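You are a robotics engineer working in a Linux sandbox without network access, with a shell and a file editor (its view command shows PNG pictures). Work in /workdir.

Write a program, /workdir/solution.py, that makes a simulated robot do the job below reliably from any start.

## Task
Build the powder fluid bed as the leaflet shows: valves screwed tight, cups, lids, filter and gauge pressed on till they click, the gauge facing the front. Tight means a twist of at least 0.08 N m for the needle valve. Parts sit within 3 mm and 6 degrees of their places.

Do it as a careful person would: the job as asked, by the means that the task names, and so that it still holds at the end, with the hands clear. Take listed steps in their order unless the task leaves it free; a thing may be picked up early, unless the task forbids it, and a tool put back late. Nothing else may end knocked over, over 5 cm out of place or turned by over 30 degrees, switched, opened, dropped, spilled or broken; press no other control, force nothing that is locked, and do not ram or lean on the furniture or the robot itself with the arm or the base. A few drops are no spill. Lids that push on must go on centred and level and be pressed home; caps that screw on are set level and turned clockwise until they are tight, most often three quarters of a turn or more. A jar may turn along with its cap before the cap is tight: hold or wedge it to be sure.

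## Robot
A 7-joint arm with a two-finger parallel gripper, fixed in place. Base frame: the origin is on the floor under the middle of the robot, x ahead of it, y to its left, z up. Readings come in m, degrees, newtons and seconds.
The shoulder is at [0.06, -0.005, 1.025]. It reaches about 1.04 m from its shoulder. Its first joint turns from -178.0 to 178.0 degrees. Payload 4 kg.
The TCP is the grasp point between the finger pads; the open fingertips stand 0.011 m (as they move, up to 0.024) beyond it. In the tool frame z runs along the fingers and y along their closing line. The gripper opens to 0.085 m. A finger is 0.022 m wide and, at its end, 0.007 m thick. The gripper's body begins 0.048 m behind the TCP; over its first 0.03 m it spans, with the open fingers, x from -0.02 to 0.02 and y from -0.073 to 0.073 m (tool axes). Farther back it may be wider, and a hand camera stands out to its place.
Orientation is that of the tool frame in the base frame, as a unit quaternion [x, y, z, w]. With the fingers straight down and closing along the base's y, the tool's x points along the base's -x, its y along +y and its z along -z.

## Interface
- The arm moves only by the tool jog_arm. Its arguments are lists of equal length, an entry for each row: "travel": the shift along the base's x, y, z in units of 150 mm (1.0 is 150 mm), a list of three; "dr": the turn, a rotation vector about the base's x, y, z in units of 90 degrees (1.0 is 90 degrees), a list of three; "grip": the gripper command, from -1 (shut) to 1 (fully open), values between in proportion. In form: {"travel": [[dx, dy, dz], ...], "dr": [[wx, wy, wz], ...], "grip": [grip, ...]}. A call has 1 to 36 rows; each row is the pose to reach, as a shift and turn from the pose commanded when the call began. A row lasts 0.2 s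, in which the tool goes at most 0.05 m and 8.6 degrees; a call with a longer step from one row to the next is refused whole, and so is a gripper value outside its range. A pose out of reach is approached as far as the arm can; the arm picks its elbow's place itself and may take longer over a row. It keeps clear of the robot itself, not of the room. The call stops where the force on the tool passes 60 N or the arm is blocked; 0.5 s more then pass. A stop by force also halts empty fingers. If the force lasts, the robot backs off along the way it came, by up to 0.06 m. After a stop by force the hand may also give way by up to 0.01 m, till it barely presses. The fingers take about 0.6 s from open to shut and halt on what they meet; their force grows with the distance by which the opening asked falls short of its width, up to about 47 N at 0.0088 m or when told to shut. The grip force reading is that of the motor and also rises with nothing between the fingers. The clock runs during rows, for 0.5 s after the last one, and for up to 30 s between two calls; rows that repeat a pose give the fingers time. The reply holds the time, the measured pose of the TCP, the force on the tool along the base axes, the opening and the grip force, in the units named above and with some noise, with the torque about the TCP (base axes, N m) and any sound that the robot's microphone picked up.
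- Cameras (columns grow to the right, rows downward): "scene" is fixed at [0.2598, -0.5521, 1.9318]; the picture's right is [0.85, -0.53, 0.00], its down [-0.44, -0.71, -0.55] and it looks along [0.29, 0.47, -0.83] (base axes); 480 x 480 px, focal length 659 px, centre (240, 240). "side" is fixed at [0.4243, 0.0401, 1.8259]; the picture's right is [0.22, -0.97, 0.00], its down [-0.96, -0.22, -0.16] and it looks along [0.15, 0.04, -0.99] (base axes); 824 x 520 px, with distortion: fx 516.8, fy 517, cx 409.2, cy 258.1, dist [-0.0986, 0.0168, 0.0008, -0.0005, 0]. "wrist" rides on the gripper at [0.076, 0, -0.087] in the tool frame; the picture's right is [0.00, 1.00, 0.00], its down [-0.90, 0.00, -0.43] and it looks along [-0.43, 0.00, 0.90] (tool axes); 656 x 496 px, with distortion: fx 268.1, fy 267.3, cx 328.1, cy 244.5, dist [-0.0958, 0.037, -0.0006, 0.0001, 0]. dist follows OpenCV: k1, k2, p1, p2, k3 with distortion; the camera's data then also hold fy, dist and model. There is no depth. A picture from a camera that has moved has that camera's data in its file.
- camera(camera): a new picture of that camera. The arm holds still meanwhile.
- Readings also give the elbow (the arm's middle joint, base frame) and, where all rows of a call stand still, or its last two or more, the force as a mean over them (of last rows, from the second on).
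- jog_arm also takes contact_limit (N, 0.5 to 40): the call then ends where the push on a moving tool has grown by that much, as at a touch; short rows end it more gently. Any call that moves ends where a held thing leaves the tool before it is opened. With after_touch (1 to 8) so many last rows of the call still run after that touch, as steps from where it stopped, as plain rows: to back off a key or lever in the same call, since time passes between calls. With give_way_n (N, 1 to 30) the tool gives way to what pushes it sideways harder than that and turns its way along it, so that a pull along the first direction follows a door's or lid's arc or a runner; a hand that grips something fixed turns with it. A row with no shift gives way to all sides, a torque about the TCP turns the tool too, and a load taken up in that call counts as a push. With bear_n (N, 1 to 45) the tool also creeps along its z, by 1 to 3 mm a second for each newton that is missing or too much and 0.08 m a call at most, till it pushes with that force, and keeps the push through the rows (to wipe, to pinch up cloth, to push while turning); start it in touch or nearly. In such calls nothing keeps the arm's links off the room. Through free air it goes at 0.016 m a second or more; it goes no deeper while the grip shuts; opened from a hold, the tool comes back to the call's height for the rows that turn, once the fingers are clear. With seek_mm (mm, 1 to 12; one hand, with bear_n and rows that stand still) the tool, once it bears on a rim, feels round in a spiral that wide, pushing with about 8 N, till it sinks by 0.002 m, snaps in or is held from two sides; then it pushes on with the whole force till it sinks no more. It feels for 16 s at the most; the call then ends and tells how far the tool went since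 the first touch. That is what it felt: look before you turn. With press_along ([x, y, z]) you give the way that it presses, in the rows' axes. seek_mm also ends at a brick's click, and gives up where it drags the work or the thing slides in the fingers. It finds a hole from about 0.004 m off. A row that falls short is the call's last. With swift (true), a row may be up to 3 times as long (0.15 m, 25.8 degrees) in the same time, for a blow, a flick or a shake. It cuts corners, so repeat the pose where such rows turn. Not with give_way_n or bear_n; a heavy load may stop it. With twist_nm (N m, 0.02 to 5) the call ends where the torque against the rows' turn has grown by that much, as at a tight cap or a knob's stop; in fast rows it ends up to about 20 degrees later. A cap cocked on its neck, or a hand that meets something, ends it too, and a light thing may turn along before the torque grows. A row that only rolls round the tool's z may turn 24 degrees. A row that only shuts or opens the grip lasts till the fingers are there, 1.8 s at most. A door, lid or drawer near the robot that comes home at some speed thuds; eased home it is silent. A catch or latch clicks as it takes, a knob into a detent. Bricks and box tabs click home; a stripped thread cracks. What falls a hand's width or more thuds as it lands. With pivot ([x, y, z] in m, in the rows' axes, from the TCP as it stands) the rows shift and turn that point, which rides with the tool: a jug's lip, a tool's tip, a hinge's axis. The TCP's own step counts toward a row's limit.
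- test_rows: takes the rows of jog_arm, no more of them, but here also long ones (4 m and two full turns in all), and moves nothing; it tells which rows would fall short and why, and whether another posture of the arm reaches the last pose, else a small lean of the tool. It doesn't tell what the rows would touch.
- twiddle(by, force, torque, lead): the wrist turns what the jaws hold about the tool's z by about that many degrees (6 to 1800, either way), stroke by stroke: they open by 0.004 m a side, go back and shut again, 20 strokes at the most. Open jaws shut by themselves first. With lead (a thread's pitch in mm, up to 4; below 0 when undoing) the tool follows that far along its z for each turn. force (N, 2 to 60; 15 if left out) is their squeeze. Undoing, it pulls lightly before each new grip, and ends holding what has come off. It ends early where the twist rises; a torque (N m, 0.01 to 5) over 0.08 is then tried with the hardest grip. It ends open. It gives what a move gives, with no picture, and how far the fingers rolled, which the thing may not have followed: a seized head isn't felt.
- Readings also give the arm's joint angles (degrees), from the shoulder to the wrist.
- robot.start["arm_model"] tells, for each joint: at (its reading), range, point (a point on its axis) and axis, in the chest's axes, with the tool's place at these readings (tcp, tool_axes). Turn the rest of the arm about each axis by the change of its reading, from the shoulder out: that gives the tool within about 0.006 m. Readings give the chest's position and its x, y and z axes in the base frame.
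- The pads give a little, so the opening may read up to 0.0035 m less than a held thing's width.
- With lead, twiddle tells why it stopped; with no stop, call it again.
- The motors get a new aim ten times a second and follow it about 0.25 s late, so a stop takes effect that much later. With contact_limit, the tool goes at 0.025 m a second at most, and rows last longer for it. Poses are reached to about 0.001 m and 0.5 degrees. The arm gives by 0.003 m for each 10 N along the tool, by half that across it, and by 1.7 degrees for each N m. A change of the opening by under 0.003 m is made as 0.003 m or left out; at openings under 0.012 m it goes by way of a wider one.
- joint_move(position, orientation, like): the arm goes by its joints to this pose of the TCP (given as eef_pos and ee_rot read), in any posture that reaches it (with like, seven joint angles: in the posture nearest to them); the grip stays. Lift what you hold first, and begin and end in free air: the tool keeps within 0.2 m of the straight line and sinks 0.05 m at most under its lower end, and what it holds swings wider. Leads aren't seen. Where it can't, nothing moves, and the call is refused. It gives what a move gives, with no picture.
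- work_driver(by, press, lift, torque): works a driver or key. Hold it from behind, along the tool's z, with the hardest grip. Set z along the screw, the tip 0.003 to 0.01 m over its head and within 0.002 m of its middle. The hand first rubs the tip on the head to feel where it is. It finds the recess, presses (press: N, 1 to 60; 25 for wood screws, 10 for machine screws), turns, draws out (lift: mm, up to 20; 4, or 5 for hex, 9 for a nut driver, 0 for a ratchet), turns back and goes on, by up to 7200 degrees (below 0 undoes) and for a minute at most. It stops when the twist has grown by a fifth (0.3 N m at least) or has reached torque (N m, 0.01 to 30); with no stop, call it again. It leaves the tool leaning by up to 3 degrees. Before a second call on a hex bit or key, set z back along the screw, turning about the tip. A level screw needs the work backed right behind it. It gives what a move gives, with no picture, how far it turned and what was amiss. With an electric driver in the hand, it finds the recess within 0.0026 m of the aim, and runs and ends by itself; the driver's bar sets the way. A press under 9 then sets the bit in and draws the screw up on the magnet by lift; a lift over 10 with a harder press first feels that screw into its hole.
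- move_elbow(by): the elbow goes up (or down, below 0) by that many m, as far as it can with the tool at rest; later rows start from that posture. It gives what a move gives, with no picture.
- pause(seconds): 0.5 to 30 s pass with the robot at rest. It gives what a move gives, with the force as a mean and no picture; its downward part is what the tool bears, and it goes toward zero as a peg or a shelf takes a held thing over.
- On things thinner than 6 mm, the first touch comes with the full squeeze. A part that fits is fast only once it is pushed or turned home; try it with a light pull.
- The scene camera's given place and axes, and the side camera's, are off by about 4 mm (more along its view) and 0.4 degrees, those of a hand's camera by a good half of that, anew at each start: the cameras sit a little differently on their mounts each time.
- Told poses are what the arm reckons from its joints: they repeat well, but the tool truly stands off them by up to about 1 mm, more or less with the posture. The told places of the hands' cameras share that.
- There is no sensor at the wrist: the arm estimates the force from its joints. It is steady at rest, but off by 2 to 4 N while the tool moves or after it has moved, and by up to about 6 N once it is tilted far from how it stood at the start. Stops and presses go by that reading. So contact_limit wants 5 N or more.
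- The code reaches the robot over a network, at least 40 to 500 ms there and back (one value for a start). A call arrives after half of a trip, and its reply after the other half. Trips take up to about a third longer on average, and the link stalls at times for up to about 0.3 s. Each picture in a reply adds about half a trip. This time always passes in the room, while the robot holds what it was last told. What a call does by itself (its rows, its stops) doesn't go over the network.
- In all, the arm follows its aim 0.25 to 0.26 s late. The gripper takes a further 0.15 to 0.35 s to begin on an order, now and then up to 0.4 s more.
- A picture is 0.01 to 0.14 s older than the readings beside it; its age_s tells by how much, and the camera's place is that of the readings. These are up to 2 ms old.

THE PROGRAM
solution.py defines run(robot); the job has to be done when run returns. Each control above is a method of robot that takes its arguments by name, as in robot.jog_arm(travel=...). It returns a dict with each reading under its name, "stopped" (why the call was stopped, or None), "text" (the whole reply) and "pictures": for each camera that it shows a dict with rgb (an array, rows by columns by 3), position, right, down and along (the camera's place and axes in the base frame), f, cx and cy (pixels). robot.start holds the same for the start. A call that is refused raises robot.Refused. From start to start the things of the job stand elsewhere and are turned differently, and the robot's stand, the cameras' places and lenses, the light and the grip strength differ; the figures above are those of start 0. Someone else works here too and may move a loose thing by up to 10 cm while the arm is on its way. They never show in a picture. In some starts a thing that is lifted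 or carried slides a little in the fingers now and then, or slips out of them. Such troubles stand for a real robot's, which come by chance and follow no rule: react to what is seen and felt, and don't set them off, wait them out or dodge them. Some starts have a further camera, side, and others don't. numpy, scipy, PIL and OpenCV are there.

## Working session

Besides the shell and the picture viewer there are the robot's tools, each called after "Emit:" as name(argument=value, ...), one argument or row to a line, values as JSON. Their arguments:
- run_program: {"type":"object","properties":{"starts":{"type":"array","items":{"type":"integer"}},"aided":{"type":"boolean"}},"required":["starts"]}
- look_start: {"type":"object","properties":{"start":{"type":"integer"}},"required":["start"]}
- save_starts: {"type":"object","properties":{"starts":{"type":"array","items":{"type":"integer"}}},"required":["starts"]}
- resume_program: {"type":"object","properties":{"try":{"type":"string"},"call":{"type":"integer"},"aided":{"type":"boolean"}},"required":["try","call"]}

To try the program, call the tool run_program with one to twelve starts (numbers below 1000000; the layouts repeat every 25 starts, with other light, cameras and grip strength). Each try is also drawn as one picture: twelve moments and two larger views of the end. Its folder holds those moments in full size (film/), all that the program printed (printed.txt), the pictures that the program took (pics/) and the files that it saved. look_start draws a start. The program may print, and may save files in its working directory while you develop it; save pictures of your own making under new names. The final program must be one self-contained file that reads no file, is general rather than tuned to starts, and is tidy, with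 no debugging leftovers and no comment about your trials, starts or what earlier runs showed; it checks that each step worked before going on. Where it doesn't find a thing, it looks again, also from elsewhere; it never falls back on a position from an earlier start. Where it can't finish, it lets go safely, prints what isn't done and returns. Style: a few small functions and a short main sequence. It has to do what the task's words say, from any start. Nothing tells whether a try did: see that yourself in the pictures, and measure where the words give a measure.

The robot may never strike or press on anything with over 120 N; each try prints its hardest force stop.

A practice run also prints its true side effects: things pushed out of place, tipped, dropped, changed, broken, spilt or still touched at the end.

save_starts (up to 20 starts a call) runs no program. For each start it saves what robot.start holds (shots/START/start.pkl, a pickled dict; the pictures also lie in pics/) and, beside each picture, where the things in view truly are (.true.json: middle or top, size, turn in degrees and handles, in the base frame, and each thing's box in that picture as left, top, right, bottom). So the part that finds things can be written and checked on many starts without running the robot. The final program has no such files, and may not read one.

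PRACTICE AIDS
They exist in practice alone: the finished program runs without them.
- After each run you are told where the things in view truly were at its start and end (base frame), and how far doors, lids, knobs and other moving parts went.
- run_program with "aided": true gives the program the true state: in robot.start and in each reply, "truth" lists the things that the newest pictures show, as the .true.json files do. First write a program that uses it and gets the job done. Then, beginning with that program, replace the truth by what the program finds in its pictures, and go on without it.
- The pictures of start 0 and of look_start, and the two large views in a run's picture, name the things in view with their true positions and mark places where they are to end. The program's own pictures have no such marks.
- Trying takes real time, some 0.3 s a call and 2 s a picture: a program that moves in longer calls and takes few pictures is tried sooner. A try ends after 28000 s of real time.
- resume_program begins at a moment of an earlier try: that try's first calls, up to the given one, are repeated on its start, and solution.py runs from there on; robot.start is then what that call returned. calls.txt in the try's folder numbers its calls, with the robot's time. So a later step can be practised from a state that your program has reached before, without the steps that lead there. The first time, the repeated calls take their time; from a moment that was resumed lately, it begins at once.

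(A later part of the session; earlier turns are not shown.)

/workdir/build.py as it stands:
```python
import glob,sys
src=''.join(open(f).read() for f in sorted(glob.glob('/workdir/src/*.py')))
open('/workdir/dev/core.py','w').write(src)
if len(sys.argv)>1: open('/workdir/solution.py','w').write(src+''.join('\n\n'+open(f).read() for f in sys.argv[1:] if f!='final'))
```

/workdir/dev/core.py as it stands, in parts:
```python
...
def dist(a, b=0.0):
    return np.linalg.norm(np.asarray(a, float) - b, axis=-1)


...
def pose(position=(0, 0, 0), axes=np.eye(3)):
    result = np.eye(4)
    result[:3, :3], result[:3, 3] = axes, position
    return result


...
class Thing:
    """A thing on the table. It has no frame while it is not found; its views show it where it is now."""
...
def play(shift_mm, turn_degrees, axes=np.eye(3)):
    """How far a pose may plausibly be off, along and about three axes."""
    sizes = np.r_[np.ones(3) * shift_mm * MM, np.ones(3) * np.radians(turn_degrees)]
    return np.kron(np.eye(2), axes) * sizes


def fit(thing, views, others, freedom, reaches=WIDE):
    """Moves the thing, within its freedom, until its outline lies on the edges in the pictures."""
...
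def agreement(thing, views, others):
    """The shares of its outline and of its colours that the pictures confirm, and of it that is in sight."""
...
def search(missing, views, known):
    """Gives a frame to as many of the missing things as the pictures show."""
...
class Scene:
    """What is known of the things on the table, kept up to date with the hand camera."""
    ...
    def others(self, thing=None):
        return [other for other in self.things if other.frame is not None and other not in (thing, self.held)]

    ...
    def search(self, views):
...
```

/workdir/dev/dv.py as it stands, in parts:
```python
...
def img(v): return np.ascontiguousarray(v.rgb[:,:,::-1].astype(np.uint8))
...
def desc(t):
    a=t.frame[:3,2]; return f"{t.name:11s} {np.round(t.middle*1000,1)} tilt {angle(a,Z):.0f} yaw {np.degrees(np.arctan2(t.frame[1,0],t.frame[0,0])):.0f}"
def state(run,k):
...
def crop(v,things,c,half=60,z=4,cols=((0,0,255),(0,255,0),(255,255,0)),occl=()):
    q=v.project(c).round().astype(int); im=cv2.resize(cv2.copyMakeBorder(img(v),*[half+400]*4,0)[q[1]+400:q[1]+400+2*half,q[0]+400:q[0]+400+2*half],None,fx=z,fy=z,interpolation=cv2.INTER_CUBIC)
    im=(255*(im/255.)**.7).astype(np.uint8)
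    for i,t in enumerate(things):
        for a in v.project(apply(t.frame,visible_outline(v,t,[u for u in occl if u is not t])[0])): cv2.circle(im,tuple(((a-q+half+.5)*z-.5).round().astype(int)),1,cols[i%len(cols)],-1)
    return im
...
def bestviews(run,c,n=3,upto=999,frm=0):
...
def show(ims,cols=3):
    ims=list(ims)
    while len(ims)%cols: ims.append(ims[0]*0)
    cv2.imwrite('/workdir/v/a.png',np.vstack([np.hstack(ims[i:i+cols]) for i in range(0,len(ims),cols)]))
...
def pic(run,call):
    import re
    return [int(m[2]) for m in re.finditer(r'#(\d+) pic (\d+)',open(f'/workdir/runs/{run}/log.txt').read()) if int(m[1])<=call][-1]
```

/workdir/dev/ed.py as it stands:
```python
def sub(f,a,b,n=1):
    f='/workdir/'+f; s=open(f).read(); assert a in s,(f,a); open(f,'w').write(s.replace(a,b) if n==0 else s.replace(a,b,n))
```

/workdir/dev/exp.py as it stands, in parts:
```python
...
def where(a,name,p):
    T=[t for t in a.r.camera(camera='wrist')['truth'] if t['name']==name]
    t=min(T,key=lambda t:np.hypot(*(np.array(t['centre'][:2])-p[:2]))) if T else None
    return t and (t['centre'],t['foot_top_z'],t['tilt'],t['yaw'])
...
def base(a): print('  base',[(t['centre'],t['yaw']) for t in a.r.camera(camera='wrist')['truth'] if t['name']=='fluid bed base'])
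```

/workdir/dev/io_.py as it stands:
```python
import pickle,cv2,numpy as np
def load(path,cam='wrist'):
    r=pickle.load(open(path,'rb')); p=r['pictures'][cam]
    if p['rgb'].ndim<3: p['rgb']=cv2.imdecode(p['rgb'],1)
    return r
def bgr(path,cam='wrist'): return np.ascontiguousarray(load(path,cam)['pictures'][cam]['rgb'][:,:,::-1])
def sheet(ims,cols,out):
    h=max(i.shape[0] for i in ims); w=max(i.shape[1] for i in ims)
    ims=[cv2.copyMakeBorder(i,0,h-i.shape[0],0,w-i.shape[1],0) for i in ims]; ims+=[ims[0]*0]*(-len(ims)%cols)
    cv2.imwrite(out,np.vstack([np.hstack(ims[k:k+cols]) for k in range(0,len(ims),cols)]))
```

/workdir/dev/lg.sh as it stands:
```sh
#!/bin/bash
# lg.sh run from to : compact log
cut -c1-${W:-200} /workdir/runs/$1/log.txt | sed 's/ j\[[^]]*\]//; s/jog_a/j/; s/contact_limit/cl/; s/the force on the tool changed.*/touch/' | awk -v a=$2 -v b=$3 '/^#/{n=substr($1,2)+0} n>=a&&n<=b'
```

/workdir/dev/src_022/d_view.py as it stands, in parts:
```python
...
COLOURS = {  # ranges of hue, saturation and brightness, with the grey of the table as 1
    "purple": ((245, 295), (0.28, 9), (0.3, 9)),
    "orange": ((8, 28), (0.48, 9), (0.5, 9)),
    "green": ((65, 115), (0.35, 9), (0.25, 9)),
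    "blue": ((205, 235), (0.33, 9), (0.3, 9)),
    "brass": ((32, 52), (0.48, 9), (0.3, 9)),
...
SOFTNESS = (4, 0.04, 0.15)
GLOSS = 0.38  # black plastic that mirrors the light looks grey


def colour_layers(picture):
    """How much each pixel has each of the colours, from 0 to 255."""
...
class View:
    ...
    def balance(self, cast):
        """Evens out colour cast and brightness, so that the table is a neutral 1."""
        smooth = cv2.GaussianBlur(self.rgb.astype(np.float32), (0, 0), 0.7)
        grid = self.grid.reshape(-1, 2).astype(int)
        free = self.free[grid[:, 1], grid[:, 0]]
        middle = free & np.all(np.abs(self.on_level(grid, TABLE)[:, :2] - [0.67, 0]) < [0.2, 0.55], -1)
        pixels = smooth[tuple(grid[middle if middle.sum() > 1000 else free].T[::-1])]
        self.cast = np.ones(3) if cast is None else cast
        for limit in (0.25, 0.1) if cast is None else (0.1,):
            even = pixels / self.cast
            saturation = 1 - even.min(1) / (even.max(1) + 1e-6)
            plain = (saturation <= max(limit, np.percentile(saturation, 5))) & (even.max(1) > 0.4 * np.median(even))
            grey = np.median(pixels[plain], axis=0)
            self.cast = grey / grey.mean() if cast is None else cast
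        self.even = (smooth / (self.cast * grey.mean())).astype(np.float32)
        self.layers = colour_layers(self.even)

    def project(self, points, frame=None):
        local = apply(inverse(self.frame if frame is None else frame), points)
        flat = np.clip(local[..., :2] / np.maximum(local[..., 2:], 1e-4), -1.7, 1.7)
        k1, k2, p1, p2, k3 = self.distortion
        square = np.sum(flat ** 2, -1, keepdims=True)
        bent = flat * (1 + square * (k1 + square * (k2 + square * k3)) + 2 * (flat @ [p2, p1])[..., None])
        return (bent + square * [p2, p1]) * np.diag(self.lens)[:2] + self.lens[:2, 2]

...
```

View /workdir/v/a.png

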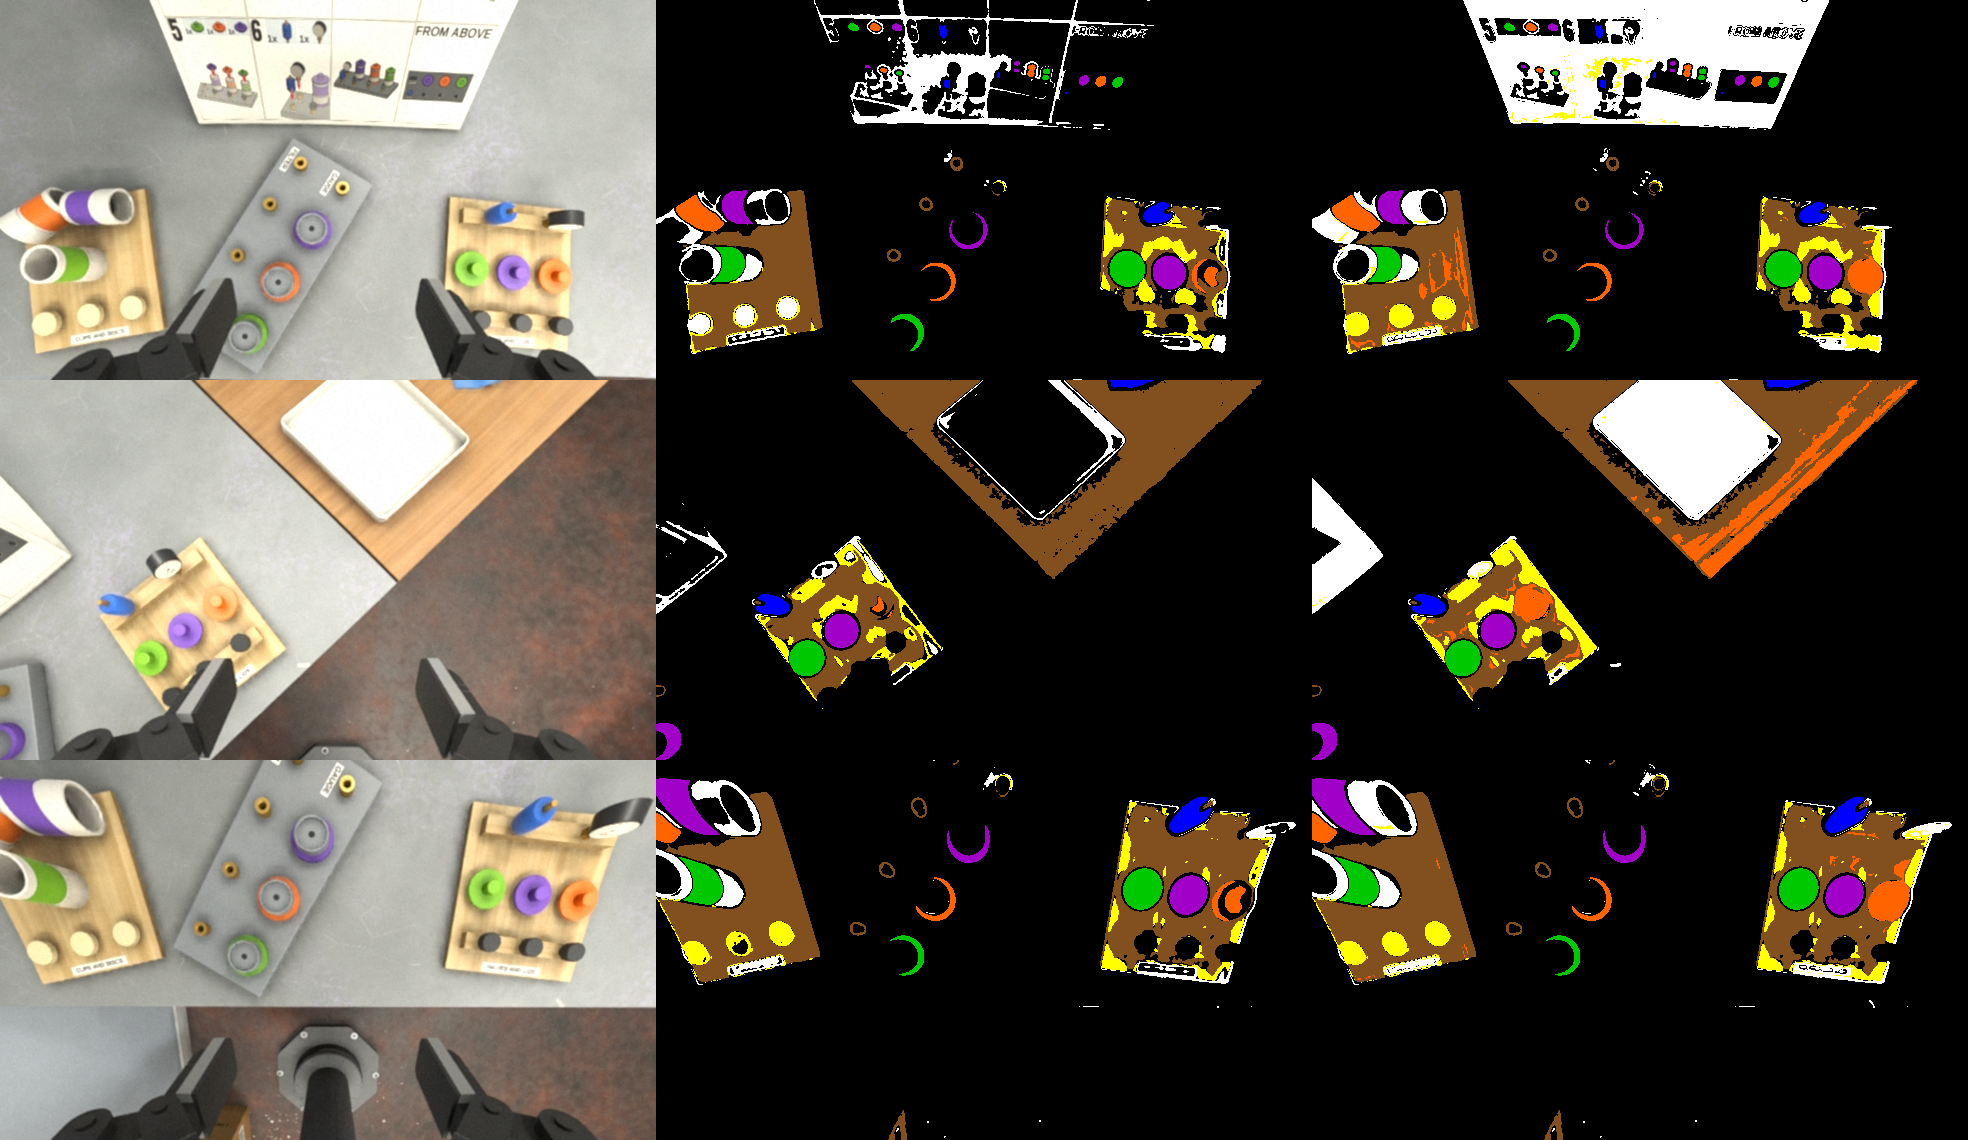

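```bash
cd /workdir/dev && cat > e.py <<'E'
from ed import sub
f='/workdir/src/d_view.py'
sub(f,'''GLOSS = 0.38  # black plastic that mirrors the light looks grey
''','''GLOSS = 0.38  # black plastic that mirrors the light looks grey
CLIPPED, OVERSHOOTS = 246, ((1, 1, 1), (1.1, 1.06, 1), (1.2, 1.12, 1), (1.2, 1.2, 1))  # what a blown channel may hide
''')
sub(f,'''        self.layers = colour_layers(self.even)
''','''        readings = [colour_layers(self.even * np.where(smooth > CLIPPED, gain, 1).astype(np.float32))
                    for gain in OVERSHOOTS]
        self.layers = {colour: np.max([layers[colour] for layers in readings], axis=0) for colour in COLOURS}
''')
E
cat ed.py; python3 e.py; cd ..; python3 build.py; cd dev; cat > a.py <<'E'
from dv import *
r='022_start78'
V=[state(r,k)[0] for k in range(13)]; sc=state(r,12)[1]
sc2=Scene(None); sc2.base.frame=sc.base.frame; t=time.time()
search([sc2.leaflet],V[:10],[sc2.base]); sc2.search(V); print(time.time()-t)
for t in sc2.things: print(desc(t) if t.frame is not None else t.name+' NONE', np.round(agreement(t,t.views,sc2.others(t)),2) if t.views else '')
ims=[]
for call,name,c in ((346,'disc',[.584,.3485,.7625]),(460,'disc',[.6374,.0635,.7923]),(503,'orange lid',[.6432,-.3439,.7656])):
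    v,sc=state(r,pic(r,call)); t=Thing(name); t.frame=pose(np.array(c)-t.shape.middle); fit(t,[v],sc.others(),play(2,.01)); print(name,agreement(t,[v],()),v.rgb[tuple(v.project(t.middle+[0,0,.005]).round().astype(int)[::-1])]); ims.append(crop(v,[t],t.middle))
show(ims)
E
python3 a.py
```

```text
def sub(f,a,b,n=1):
    f='/workdir/'+f; s=open(f).read(); assert a in s,(f,a); open(f,'w').write(s.replace(a,b) if n==0 else s.replace(a,b,n))
56.65743350982666
base        [678.8  74.7 765. ] tilt 0 yaw 149 
leaflet NONE 
rack board  [ 647.4 -277.8  753.7] tilt 0 yaw -95 [0.79 0.56 0.8 ]
cup board   [650.5 361.6 749. ] tilt 0 yaw -79 [0.67 0.74 0.73]
filter      [ 731.4 -240.2  788.3] tilt 0 yaw 4 [0.9  0.65 1.  ]
gauge       [ 722.8 -330.2  787.4] tilt 0 yaw -96 [0.86 0.81 1.  ]
valve       [ 585.5 -211.8  773.1] tilt 0 yaw 0 [1.   0.78 1.  ]
disc        [571.3 413.2 763.1] tilt 0 yaw -6 [0.9  0.44 1.  ]
valve       [ 574.4 -331.3  772.7] tilt 0 yaw -9 [1.   0.73 1.  ]
disc        [584.  348.5 762.5] tilt 0 yaw -2 [0.89 0.38 1.  ]
valve       [ 580.  -271.5  772.7] tilt 0 yaw 5 [0.98 0.73 1.  ]
disc NONE 
purple cup  [742.6 334.2 777.5] tilt 92 yaw -179 [0.82 0.68 1.  ]
purple lid  [ 649.5 -278.3  765.2] tilt 0 yaw 3 [0.87 0.92 1.  ]
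orange cup  [730.2 415.3 776.8] tilt 92 yaw 38 [0.91 0.67 1.  ]
orange lid NONE 
green cup   [659.  363.4 787.9] tilt 0 yaw 3 [0.84 0.72 1.  ]
green lid   [ 655.7 -212.6  765.6] tilt 0 yaw -1 [0.89 0.99 1.  ]
disc (np.float64(0.7790697674418605), np.float64(0.2086735870818916), np.float64(1.0)) [255 255 193]
disc (np.float64(0.891566265060241), np.float64(0.07675816993464052), np.float64(1.0)) [253 255 215]
orange lid (np.float64(0.7698271732981786), np.float64(0.2712974551522737), np.float64(1.0)) [255 222 151]Traceback (most recent call last):
  File "/workdir/dev/e.py", line 3, in <module>
    sub(f,'''GLOSS = 0.38  # black plastic that mirrors the light looks grey
    ~~~^^^^^^^^^^^^^^^^^^^^^^^^^^^^^^^^^^^^^^^^^^^^^^^^^^^^^^^^^^^^^^^^^^^^^
    ''','''GLOSS = 0.38  # black plastic that mirrors the light looks grey
    ^^^^^^^^^^^^^^^^^^^^^^^^^^^^^^^^^^^^^^^^^^^^^^^^^^^^^^^^^^^^^^^^^^^^^^
    CLIPPED, OVERSHOOTS = 246, ((1, 1, 1), (1.1, 1.06, 1), (1.2, 1.12, 1), (1.2, 1.2, 1))  # what a blown channel may hide
    ^^^^^^^^^^^^^^^^^^^^^^^^^^^^^^^^^^^^^^^^^^^^^^^^^^^^^^^^^^^^^^^^^^^^^^^^^^^^^^^^^^^^^^^^^^^^^^^^^^^^^^^^^^^^^^^^^^^^^^
    ''')
    ^^^^
  File "/workdir/dev/ed.py", line 2, in sub
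    f='/workdir/'+f; s=open(f).read(); assert a in s,(f,a); open(f,'w').write(s.replace(a,b) if n==0 else s.replace(a,b,n))
                       ~~~~^^^
FileNotFoundError: [Errno 2] No such file or directory: '/workdir//workdir/src/d_view.py'
```

View /workdir/v/a.png

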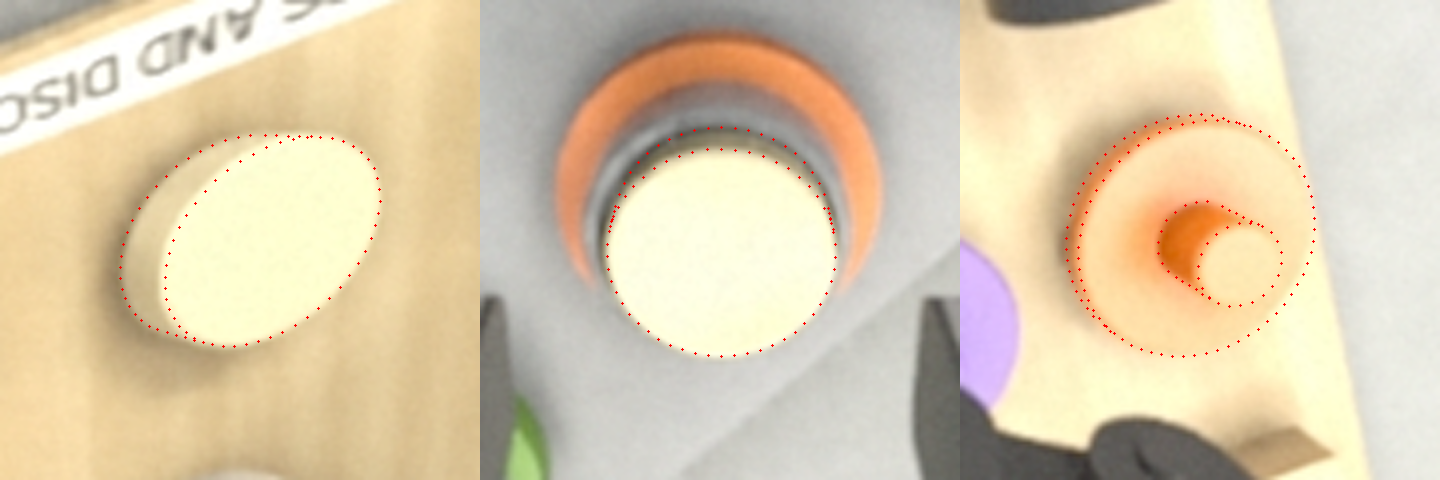

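```bash
cd /workdir/dev && sed -i "s#/workdir/src#src#" e.py && sed -i 's/^CLIPPED, OVERSHOOTS = 246, .*/CLIPPED, OVERSHOOTS = 246, ((1, 1, 1), (1.1, 1.06, 1), (1.2, 1.12, 1), (1.3, 1.22, 1))  # what a blown channel hides/' e.py && python3 e.py; cd ..; python3 build.py; cd dev; python3 a.py
```

```text
56.08829927444458
base        [678.8  74.7 765. ] tilt 0 yaw 149 
leaflet     [948.6  -3.3 873. ] tilt 65 yaw -91 [0.85 0.72 0.37]
rack board  [ 647.5 -277.8  753.7] tilt 0 yaw -95 [0.83 0.68 0.75]
cup board   [650.5 361.6 749. ] tilt 0 yaw -79 [0.87 0.83 0.68]
filter      [ 731.4 -240.2  788.3] tilt 0 yaw 4 [0.9  0.65 1.  ]
gauge       [ 722.8 -330.2  787.4] tilt 0 yaw -96 [0.86 0.81 1.  ]
valve       [ 585.5 -211.8  773.1] tilt 0 yaw 0 [1.   0.78 1.  ]
disc        [571.3 413.2 763.4] tilt 0 yaw 12 [0.86 0.92 1.  ]
valve       [ 574.4 -331.3  772.7] tilt 0 yaw -9 [1.   0.73 1.  ]
disc        [596.8 283.7 762.5] tilt 0 yaw 3 [0.93 0.89 1.  ]
valve       [ 580.  -271.5  772.7] tilt 0 yaw 5 [0.98 0.73 1.  ]
disc        [584.3 348.4 762.9] tilt 7 yaw 6 [0.85 0.89 1.  ]
purple cup  [742.6 334.2 777.5] tilt 92 yaw -179 [0.82 0.85 1.  ]
purple lid  [ 649.5 -278.3  765.2] tilt 0 yaw 3 [0.87 0.92 1.  ]
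orange cup  [730.2 415.3 776.8] tilt 91 yaw 38 [0.91 0.9  1.  ]
orange lid  [ 643.9 -344.6  763.7] tilt 0 yaw 3 [0.77 0.93 1.  ]
green cup   [659.  363.4 787.9] tilt 0 yaw 3 [0.84 0.82 1.  ]
green lid   [ 655.7 -212.6  765.6] tilt 0 yaw -1 [0.89 0.99 1.  ]
disc (np.float64(0.7790697674418605), np.float64(0.8663898500576701), np.float64(1.0)) [255 255 193]
disc (np.float64(0.891566265060241), np.float64(0.8249673202614379), np.float64(1.0)) [253 255 215]
orange lid (np.float64(0.7656603716825395), np.float64(0.9314238784519043), np.float64(1.0)) [255 225 158]
```

```bash
cd /workdir && dev/lg.sh 022_start83 326 385 | grep -v "jog_a" | cut -c1-170
```

```text
#326 j1 t663 p[705.8,135.9,847.7] F[-1.2,0.3,-2.5] Tz-0.07 w34.0  
#327 j6 t665 p[705.3,135.1,824.4] F[0.3,-1.0,-2.2] Tz-0.02 w34.0 {'cl': 6} 
#328 pic 39
  hold disc shift(tool) [-0.1, 0.3, -0.4] rot [0.1, -0.6, 0.0] [0.93, 0.72, 0.97] err[0.2, -1.1, -0.1] tilt 1/2
  look True 0.5s base [673.6, 81.6, 770.7] err[0.6, -0.4, 0.7] tilt 0/0
#329 j1 t666 p[705.2,135.7,822.3] F[0.2,-1.1,-2.3] Tz0.03 w34.0  
#330 j3 t667 p[705.7,135.2,813.7] F[-1.2,-1.4,1.9] Tz-0.01 w34.0 {'cl': 6} 
LOWER disc True gap [0.6, 0.0, 0.6] lean 3 roll -0
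#331 j2 t669 p[705.6,135.2,813.7] F[-0.2,-1.0,-2.5] Tz-0.04 w50.4  
#332 j5 t671 p[703.6,134.7,845.8] F[-1.0,0.0,-0.2] Tz-0.05 w50.4  
#333 pic 40
  look True 0.6s disc [707.5, 135.0, 794.3] err[2.5, -0.0, 3.3] tilt 0/0
SITS True disc [0.0, 1.2, 2.7] 0
SITS True disc [0.0, 1.2, 2.7] 0
ATTACH disc
PLAN 1.2s cost 1.2 disc [551.0, 389.3, 762.3] pitch 0 w33 open 49 holdcost 0.0 -> base [702.0, 50.0, 787.0] tilt 0
#334 j1 t673 p[703.5,134.6,861.9] F[-2.1,-0.2,-1.1] Tz0.14 w50.4  
#335 j2 t674 p[703.7,134.7,862.4] F[-1.6,0.0,-1.4] Tz0.07 w50.4  
#336 j12 t678 p[550.1,389.1,861.9] F[-0.4,-0.9,-2.6] Tz-0.06 w50.4  
#337 pic 41
  look True 0.7s disc [550.9, 389.2, 762.8] err[0.9, -0.8, -0.2] tilt 0/0
#338 j2 t679 p[551.0,389.4,818.8] F[0.1,0.9,-0.8] Tz0.12 w50.4  
#339 pic 42
  look True 0.6s disc [550.7, 389.2, 762.6] err[0.7, -0.8, -0.4] tilt 0/0
#340 j1 t681 p[550.7,389.4,819.1] F[-0.4,0.5,-0.5] Tz0.04 w50.4  
#341 j9 t683 p[550.9,388.6,783.8] F[-0.1,-1.0,-1.2] Tz0.18 w50.4 {'cl': 6} 
#342 j2 t685 p[550.9,388.6,783.8] F[0.1,-1.5,-1.1] Tz0.13 w33.6  
TAKE True
#343 j5 t686 p[551.0,389.0,804.3] F[1.0,-0.3,-2.4] Tz-0.07 w33.6  
#344 j15 t690 p[702.1,50.2,867.1] F[0.2,0.6,-1.6] Tz-0.08 w42.4  
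#345 j2 t692 p[702.5,50.2,867.2] F[0.0,-0.2,-2.3] Tz0.02 w0.0  
TESTDROP disc [702.  50. 867.]
RECOVER Mishap('the arm was stopped on its way') 
#346 j5 t693 p[702.3,50.5,887.8] F[-0.1,-0.9,-0.8] Tz0.22 w0.0  
#347 j2 t695 p[702.2,50.4,887.0] F[-0.2,-1.1,-0.2] Tz0.21 w45.6  
#348 j5 t696 p[701.7,50.4,922.3] F[0.9,-0.3,-1.5] Tz-0.01 w45.6  
#349 j10 t699 p[519.5,-0.6,1049.3] F[-1.3,0.0,-0.7] Tz-0.01 w45.6  
#350 joint0 t700 p[519.6,-0.2,1049.5] F[-0.6,0.0,-1.1] Tz0.01 w45.6  
#351 j13 t703 p[703.2,51.3,979.7] F[-0.2,0.2,-2.0] Tz0.09 w45.6  
#352 pic 43
#353 j13 t706 p[702.7,50.9,980.5] F[0.2,-1.5,-1.3] Tz0.06 w45.6  
#354 pic 44
#355 j12 t709 p[702.2,50.6,980.0] F[0.5,-0.8,-0.3] Tz0.07 w45.6  
#356 pic 45
SEARCH 1s mount [-2.   1.6 -1.4]
    disc [662.4, 103.6, 768.9] [0.83, 0.87, 1.0] err[0.4, -1.4, -0.1] tilt 0/0
PLAN 2.6s cost 1.4 disc [539.7, 454.5, 762.0] pitch 0 w33 open 49 holdcost 0.0 -> base [702.0, 50.0, 787.0] tilt 0
#357 j1 t714 p[702.2,50.5,980.0] F[0.5,-0.8,-0.4] Tz0.07 w45.6  
#358 j2 t715 p[702.2,50.6,980.0] F[0.5,-0.8,-0.3] Tz0.07 w49.6  
#359 j19 t719 p[539.7,455.0,862.4] F[0.6,-0.5,-1.6] Tz0.01 w49.6  
#360 pic 46
  look True 0.7s disc [539.7, 454.1, 762.9] err[0.7, -0.9, -0.1] tilt 0/0
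#361 j2 t721 p[540.2,453.9,820.2] F[-0.8,-0.2,-0.6] Tz0.06 w49.6  
#362 pic 47
  look True 0.7s disc [539.6, 454.1, 762.7] err[0.6, -0.9, -0.3] tilt 0/0
#363 j1 t723 p[539.4,454.4,819.1] F[-0.8,-0.2,0.0] Tz0.1 w49.6  
#364 j9 t725 p[539.2,453.5,783.4] F[-0.1,0.6,-1.9] Tz0.16 w49.6 {'cl': 6} 
#365 j2 t726 p[539.6,454.0,784.3] F[0.0,1.2,-2.8] Tz0.02 w33.2  
TAKE True
#366 j5 t728 p[539.5,454.2,804.4] F[-0.2,-0.1,-0.1] Tz-0.04 w33.2  
#367 j18 t732 p[702.5,49.6,866.6] F[-0.5,0.4,-1.1] Tz0.07 w33.2  
#368 pic 48
  hold disc shift(tool) [0.3, -0.0, 0.2] rot [-0.2, -2.4, -0.0] [0.98, 0.79, 0.91] err[0.6, -0.5, -1.2] tilt 3/1
   track rack board [616.7, -230.1, 753.7] moved 0.7 agr [0.83, 0.36, 0.46] 
  look True 0.8s base [673.0, 81.7, 769.8] err[0.0, -0.3, -0.2] tilt 0/0
#369 j1 t734 p[699.6,49.7,847.0] F[-0.9,0.6,-2.8] Tz0.12 w33.2  
#370 j6 t736 p[700.5,50.1,823.7] F[0.3,0.2,-1.2] Tz0.15 w33.2 {'cl': 6} 
#371 pic 49
  hold disc shift(tool) [0.8, 0.3, 0.0] rot [-0.0, -0.4, -0.0] [0.98, 0.79, 0.93] err[0.4, -0.2, -1.0] tilt 1/2
  look True 0.7s base [673.5, 81.6, 770.1] err[0.5, -0.4, 0.1] tilt 0/0
#372 j1 t737 p[699.8,50.4,822.8] F[-1.0,-0.6,-2.3] Tz0.12 w33.2  
#373 j3 t739 p[700.0,50.4,813.6] F[-0.8,-0.2,-0.5] Tz0.07 w33.2 {'cl': 6} ['stopped in row 3: touch
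LOWER disc True gap [0.2, -0.1, 0.9] lean 3 roll 7
#374 j2 t740 p[700.0,50.4,813.5] F[-0.7,-0.3,-1.0] Tz0.07 w49.1  
#375 j5 t742 p[698.6,50.7,848.8] F[-0.8,-0.6,-1.0] Tz0.06 w49.1  
#376 pic 50
  look True 0.7s disc [703.1, 50.1, 793.2] err[2.1, -0.9, 2.2] tilt 0/0
SITS True disc [0.0, 1.2, 2.2] 0
SITS True disc [0.0, 1.2, 2.2] 0
ATTACH disc
PLAN 2.0s cost 2.7 disc [662.4, 103.6, 768.9] pitch 0 w33 open 49 holdcost 0.0 -> base [698.0, -35.0, 786.0] tilt 0
#377 j1 t745 p[697.6,50.5,862.3] F[0.2,-0.4,-1.3] Tz0.07 w49.1  
#378 j2 t746 p[697.8,50.5,862.5] F[0.2,-0.4,-1.2] Tz0.05 w49.1  
#379 j5 t748 p[662.6,103.8,862.9] F[-0.3,1.3,-1.4] Tz0.03 w49.1  
#380 pic 51
  look True 0.9s disc [662.3, 103.6, 769.0] err[0.3, -1.4, 0.0] tilt 0/0
#381 j1 t750 p[661.8,103.4,825.3] F[-0.3,-0.6,-1.0] Tz0.09 w49.1  
#382 pic 52
  look True 0.9s disc [662.2, 103.6, 768.8] err[0.2, -1.4, -0.2] tilt 0/0
#383 j1 t751 p[662.2,103.9,825.5] F[-0.3,-0.4,-0.8] Tz0.1 w49.1  
#384 j9 t754 p[662.6,103.9,789.7] F[-0.4,0.3,-0.7] Tz0.03 w49.1 {'cl': 6} 
#385 j2 t756 p[662.7,104.0,789.7] F[-0.4,0.3,-0.7] Tz0.02 w33.6  
TAKE True
```

```bash
cd /workdir && dev/lg.sh 022_start83 386 408 | cut -c1-170; cd dev; cat > a.py <<'E'
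from dv import *
r='022_start83'
ims=[]
for k in (40,50,53,54,55,56):
    v,sc=state(r,k); ims.append(img(v)[:400]); print(k,[t['centre'] for t in v.truth if t['name']=='porous disc'])
show(ims)
E
python3 a.py
```

```text
#386 j5 t757 p[662.3,103.7,810.3] F[-1.5,0.0,-2.2] Tz0.06 w33.6  
#387 j8 t759 p[697.7,-35.0,866.6] F[-0.3,-1.4,-1.0] Tz0.05 w33.6  
#388 pic 53
  hold disc shift(tool) [-0.5, 0.1, 0.1] rot [-0.1, -2.0, -0.0] [0.95, 0.77, 0.95] err[0.1, -0.1, -0.4] tilt 2/0
  look True 0.8s base [673.7, 81.6, 770.0] err[0.7, -0.4, 0.0] tilt 0/0
#389 j1 t761 p[697.3,-34.5,846.4] F[-0.3,-0.6,-1.5] Tz0.03 w33.6  
#390 j6 t763 p[697.6,-34.7,823.9] F[0.6,1.2,-1.4] Tz-0.09 w33.6 {'cl': 6} 
#391 pic 54
  hold disc shift(tool) [-0.6, 0.2, 0.4] rot [-0.1, -0.7, -0.0] [0.93, 0.8, 0.97] err[0.3, -1.0, -0.6] tilt 1/2
  look True 0.8s base [673.3, 81.5, 769.9] err[0.3, -0.5, -0.1] tilt 0/0
#392 j1 t765 p[697.3,-34.3,820.6] F[0.0,1.1,-1.1] Tz0.04 w33.6  
#393 j3 t766 p[698.2,-34.4,813.8] F[-0.9,1.1,0.4] Tz-0.02 w33.6 {'cl': 6} ['stopped in row 3: touch
LOWER disc True gap [0.3, 0.3, 1.6] lean 3 roll -0
#394 j2 t767 p[698.3,-34.4,813.8] F[-0.5,1.0,-0.4] Tz-0.02 w50.4  
#395 j6 t769 p[696.1,-34.7,849.1] F[-1.0,-0.2,-1.3] Tz0.08 w50.4  
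#396 pic 55
  look True 0.8s disc [699.6, -35.2, 793.4] err[2.6, -0.2, 2.4] tilt 0/0
SITS True disc [0.3, 1.8, 2.7] 0
SITS True disc [0.3, 1.8, 2.7] 0
ATTACH disc
PLAN 2.2s cost 0.1 green cup [625.9, 402.5, 788.2] pitch 7 w49 open 65 holdcost 0.0 -> base [698.0, -35.0, 774.0] tilt 0
#397 j1 t773 p[695.8,-34.9,863.3] F[-1.5,0.9,-2.0] Tz0.18 w50.4  
#398 j2 t774 p[695.8,-34.7,862.3] F[-1.5,1.3,-1.8] Tz0.14 w65.2  
#399 j17 t778 p[620.7,399.6,860.3] F[0.0,0.0,-0.9] Tz0.1 w65.2  
#400 pic 56
   track purple cup [716.6, 334.1, 777.7] moved 3.9 agr [0.87, 0.95, 1.0] err[0.7, -0.3, 0.6] tilt 92/91
  look True 0.9s green cup [625.9, 402.4, 788.6] err[0.9, -0.6, 0.6] tilt 0/0
#401 j1 t780 p[620.5,400.3,850.9] F[-0.5,-0.6,-1.3] Tz0.17 w65.2  
#402 pic 57
  look True 0.8s green cup [625.9, 402.4, 788.7] err[0.9, -0.6, 0.7] tilt 0/0
#403 j1 t782 p[620.8,399.8,850.2] F[0.1,1.2,-1.5] Tz-0.03 w65.2  
#404 j9 t784 p[625.1,402.0,815.5] F[-1.0,-2.6,-0.6] Tz0.17 w65.2 {'cl': 6} 
#405 j2 t786 p[625.0,402.0,815.9] F[-0.9,-2.9,-0.5] Tz0.18 w48.4  
TAKE True
#406 j5 t788 p[625.0,402.1,835.7] F[0.6,-0.7,-2.3] Tz0.04 w48.4  
#407 j19 t792 p[696.6,-34.6,904.0] F[0.5,-0.9,0.3] Tz0.2 w57.5  
#408 j2 t794 p[696.6,-34.6,904.0] F[0.5,-0.9,0.3] Tz0.19 w0.0  
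TESTDROP green cup [697. -35. 904.]
RECOVER Mishap('the arm was stopped on its way') 
40 [[0.539, 0.455, 0.763], [0.55, 0.39, 0.763], [0.705, 0.135, 0.791]]
50 [[0.701, 0.051, 0.791], [0.662, 0.105, 0.769], [0.705, 0.135, 0.791]]
53 [[0.701, 0.051, 0.791], [0.697, -0.035, 0.846], [0.705, 0.135, 0.791]]
54 [[0.701, 0.051, 0.791], [0.697, -0.034, 0.803], [0.705, 0.135, 0.791]]
55 [[0.701, 0.051, 0.791], [0.697, -0.035, 0.791], [0.705, 0.135, 0.791]]
56 [[0.701, 0.051, 0.791], [0.697, -0.035, 0.791], [0.705, 0.135, 0.791]]
```

View /workdir/v/a.png

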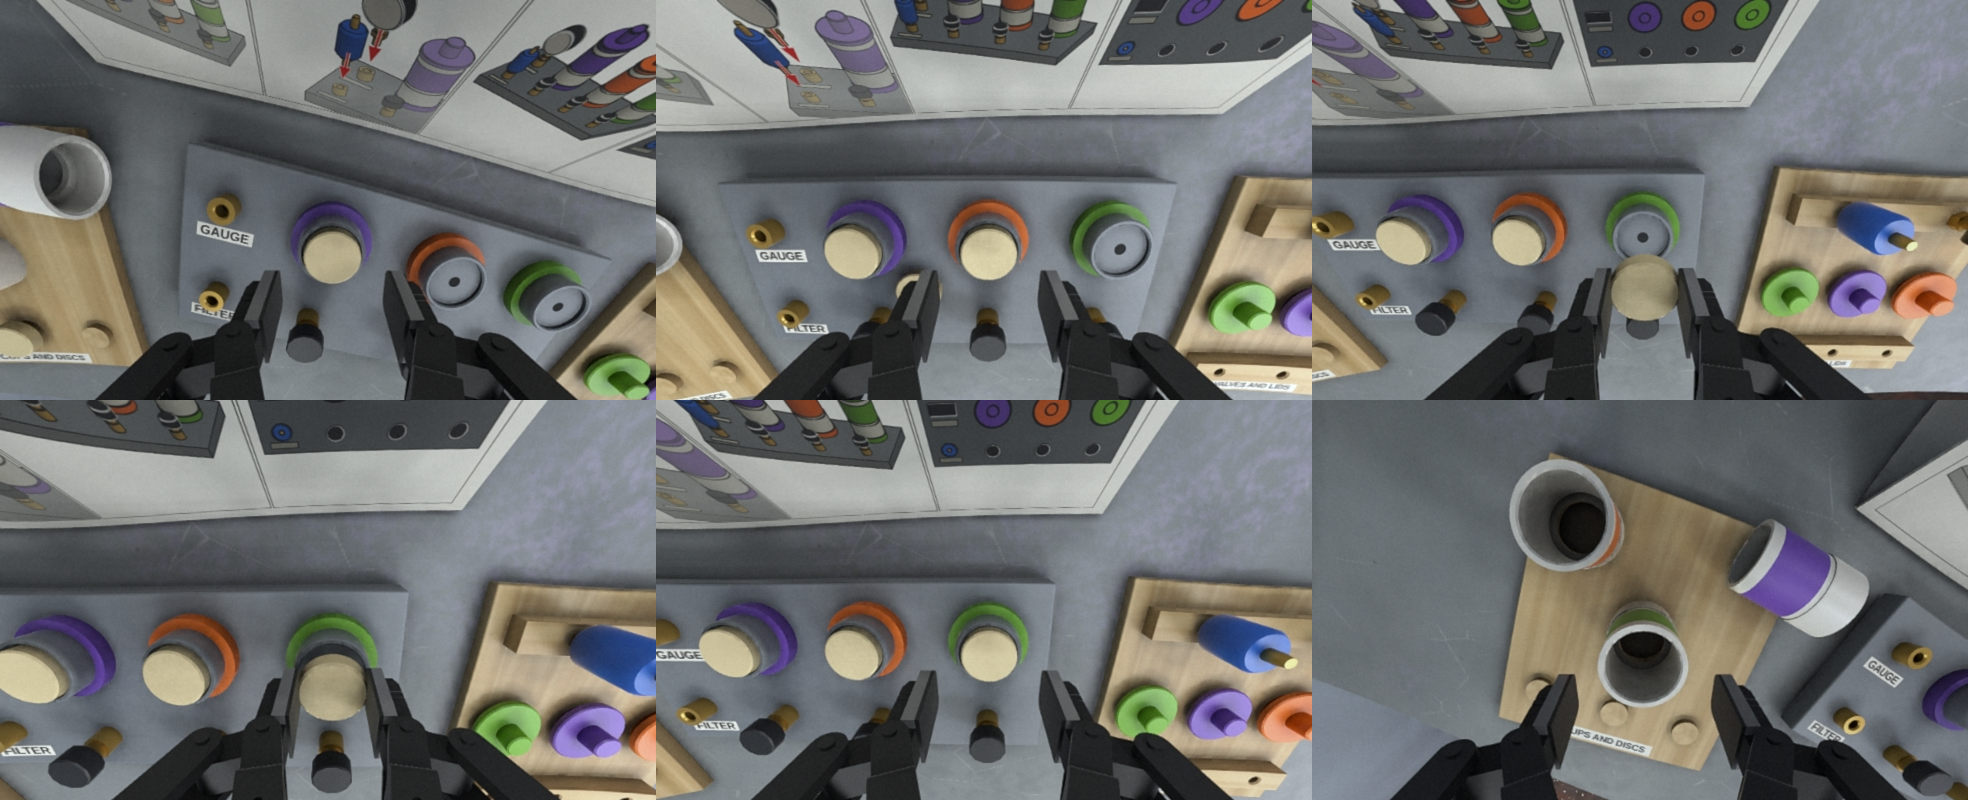

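```bash
cd /workdir/dev; cat > a.py <<'E'
from dv import *
ims=[]
for r,c,frm in (('022_start83',[.762,.004,.757],pic('022_start83',553)),('022_start84',[.750,.084,.801],pic('022_start84',378)),('022_start86',[.789,.145,.794],pic('022_start86',357)),('022_start85',[.873,-.012,.753],pic('022_start85',370))):
    ks=bestviews(r,c,4,frm=frm+1,upto=frm+40)
    for k in (ks+ks)[:4]:
        v,sc=state(r,k); d=dist(v.eye,c); h=int(268*.075/d); ims.append(cv2.resize(crop(v,[],np.array(c),half=h),(400,400)))
    print(r,ks,[(t['name'],t['centre'],t['tilt']) for t in v.truth if dist(t['centre'],c)<.02])
show(ims,4)
E
python3 a.py; cd ..; dev/lg.sh 022_start85 360 394 | cut -c1-170
```

```text
022_start83 [99, 97, 93, 100] [('cup lid', [0.762, 0.004, 0.757], 13)]
022_start84 [68, 46, 45, 53] [('porous disc', [0.749, 0.085, 0.801], 0), ('porous disc', [0.749, 0.085, 0.791], 0)]
022_start86 [43, 44, 45, 57] [('porous disc', [0.789, 0.145, 0.794], 12)]
022_start85 [71, 108, 89, 107] [('needle valve', [0.873, -0.012, 0.753], 90)]
#360 j6 t822 p[637.2,72.6,846.5] F[-0.4,0.0,-1.8] Tz-0.1 w37.2  
SCREW_TIGHT True
ATTACH valve
PLAN 1.4s cost inf
#361 j1 t824 p[636.9,72.6,863.8] F[-0.8,0.2,-0.9] Tz-0.17 w37.2  
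#362 j2 t826 p[636.9,72.8,864.0] F[-0.7,0.2,-0.7] Tz-0.17 w0.0  
#363 j15 t830 p[658.8,44.5,817.0] F[-0.5,-0.6,0.5] Tz-0.01 w0.0  
#364 pic 68
  look True 0.4s
#365 j1 t832 p[659.4,45.0,800.3] F[-0.9,-0.7,-0.4] Tz0.04 w0.0  
#366 j4 t833 p[658.7,45.2,789.1] F[-1.2,-0.4,1.9] Tz-0.08 w0.0 {'cl': 6} 
#367 j11 t836 p[646.7,39.5,789.3] F[5.2,10.8,4.6] Tz0.04 w0.0 {'bear_n': 6} 
#368 j6 t838 p[643.1,29.3,818.8] F[-0.9,-0.7,-0.8] Tz-0.2 w2.1  
DRAG None
#369 j7 t840 p[650.1,25.6,980.2] F[-0.7,0.5,-0.9] Tz-0.18 w2.1  
#370 pic 69
#371 j12 t844 p[650.7,25.3,980.2] F[0.1,-0.2,0.2] Tz-0.03 w2.1  
#372 pic 70
#373 j13 t848 p[650.5,25.1,979.5] F[-1.0,-0.9,0.4] Tz-0.09 w2.1  
#374 pic 71
SEARCH 4s mount [2.3 3.8 0.4]
    valve NONE  
#375 j21 t858 p[477.6,402.9,1030.0] F[-1.7,-0.8,-0.7] Tz-0.11 w2.1  
#376 pic 72
#377 j10 t861 p[598.3,216.5,1030.1] F[-0.8,-0.1,-2.2] Tz-0.13 w2.1  
#378 pic 73
#379 j10 t865 p[639.9,0.3,1030.0] F[-2.5,1.7,-2.0] Tz-0.25 w2.1  
#380 pic 74
#381 j10 t868 p[598.0,-217.2,1030.0] F[-0.8,-0.1,-2.0] Tz0.12 w2.1  
#382 pic 75
#383 j10 t872 p[476.6,-403.3,1029.7] F[-1.3,2.6,-0.8] Tz-0.04 w2.1  
#384 pic 76
#385 j6 t874 p[398.3,-325.5,1030.5] F[0.0,0.2,0.2] Tz-0.07 w2.1  
#386 pic 77
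#387 j8 t877 p[496.0,-175.9,1030.3] F[-1.4,0.3,-0.5] Tz-0.08 w2.1  
#388 pic 78
#389 j8 t880 p[529.8,0.5,1029.7] F[-1.6,-1.3,-1.5] Tz-0.11 w2.1  
#390 pic 79
#391 j8 t883 p[495.5,176.1,1030.4] F[-1.1,-0.9,-0.1] Tz-0.15 w2.1  
#392 pic 80
#393 j8 t886 p[397.7,326.2,1030.0] F[-0.2,-1.6,-0.1] Tz0.04 w2.1  
#394 pic 81
SEARCH 6s mount [2.3 3.8 0.4]
    valve [734.0, 356.7, 777.7] [0.62, 0.94, 0.94] err[19.0, 271.7, -5.3] tilt 21/0
PLAN 5.7s cost 0.6 orange cup [727.0, 347.9, 788.6] pitch 15 w49 open 65 holdcost 0.1 -> None [595.0, -155.0, 740.0] tilt 0
```

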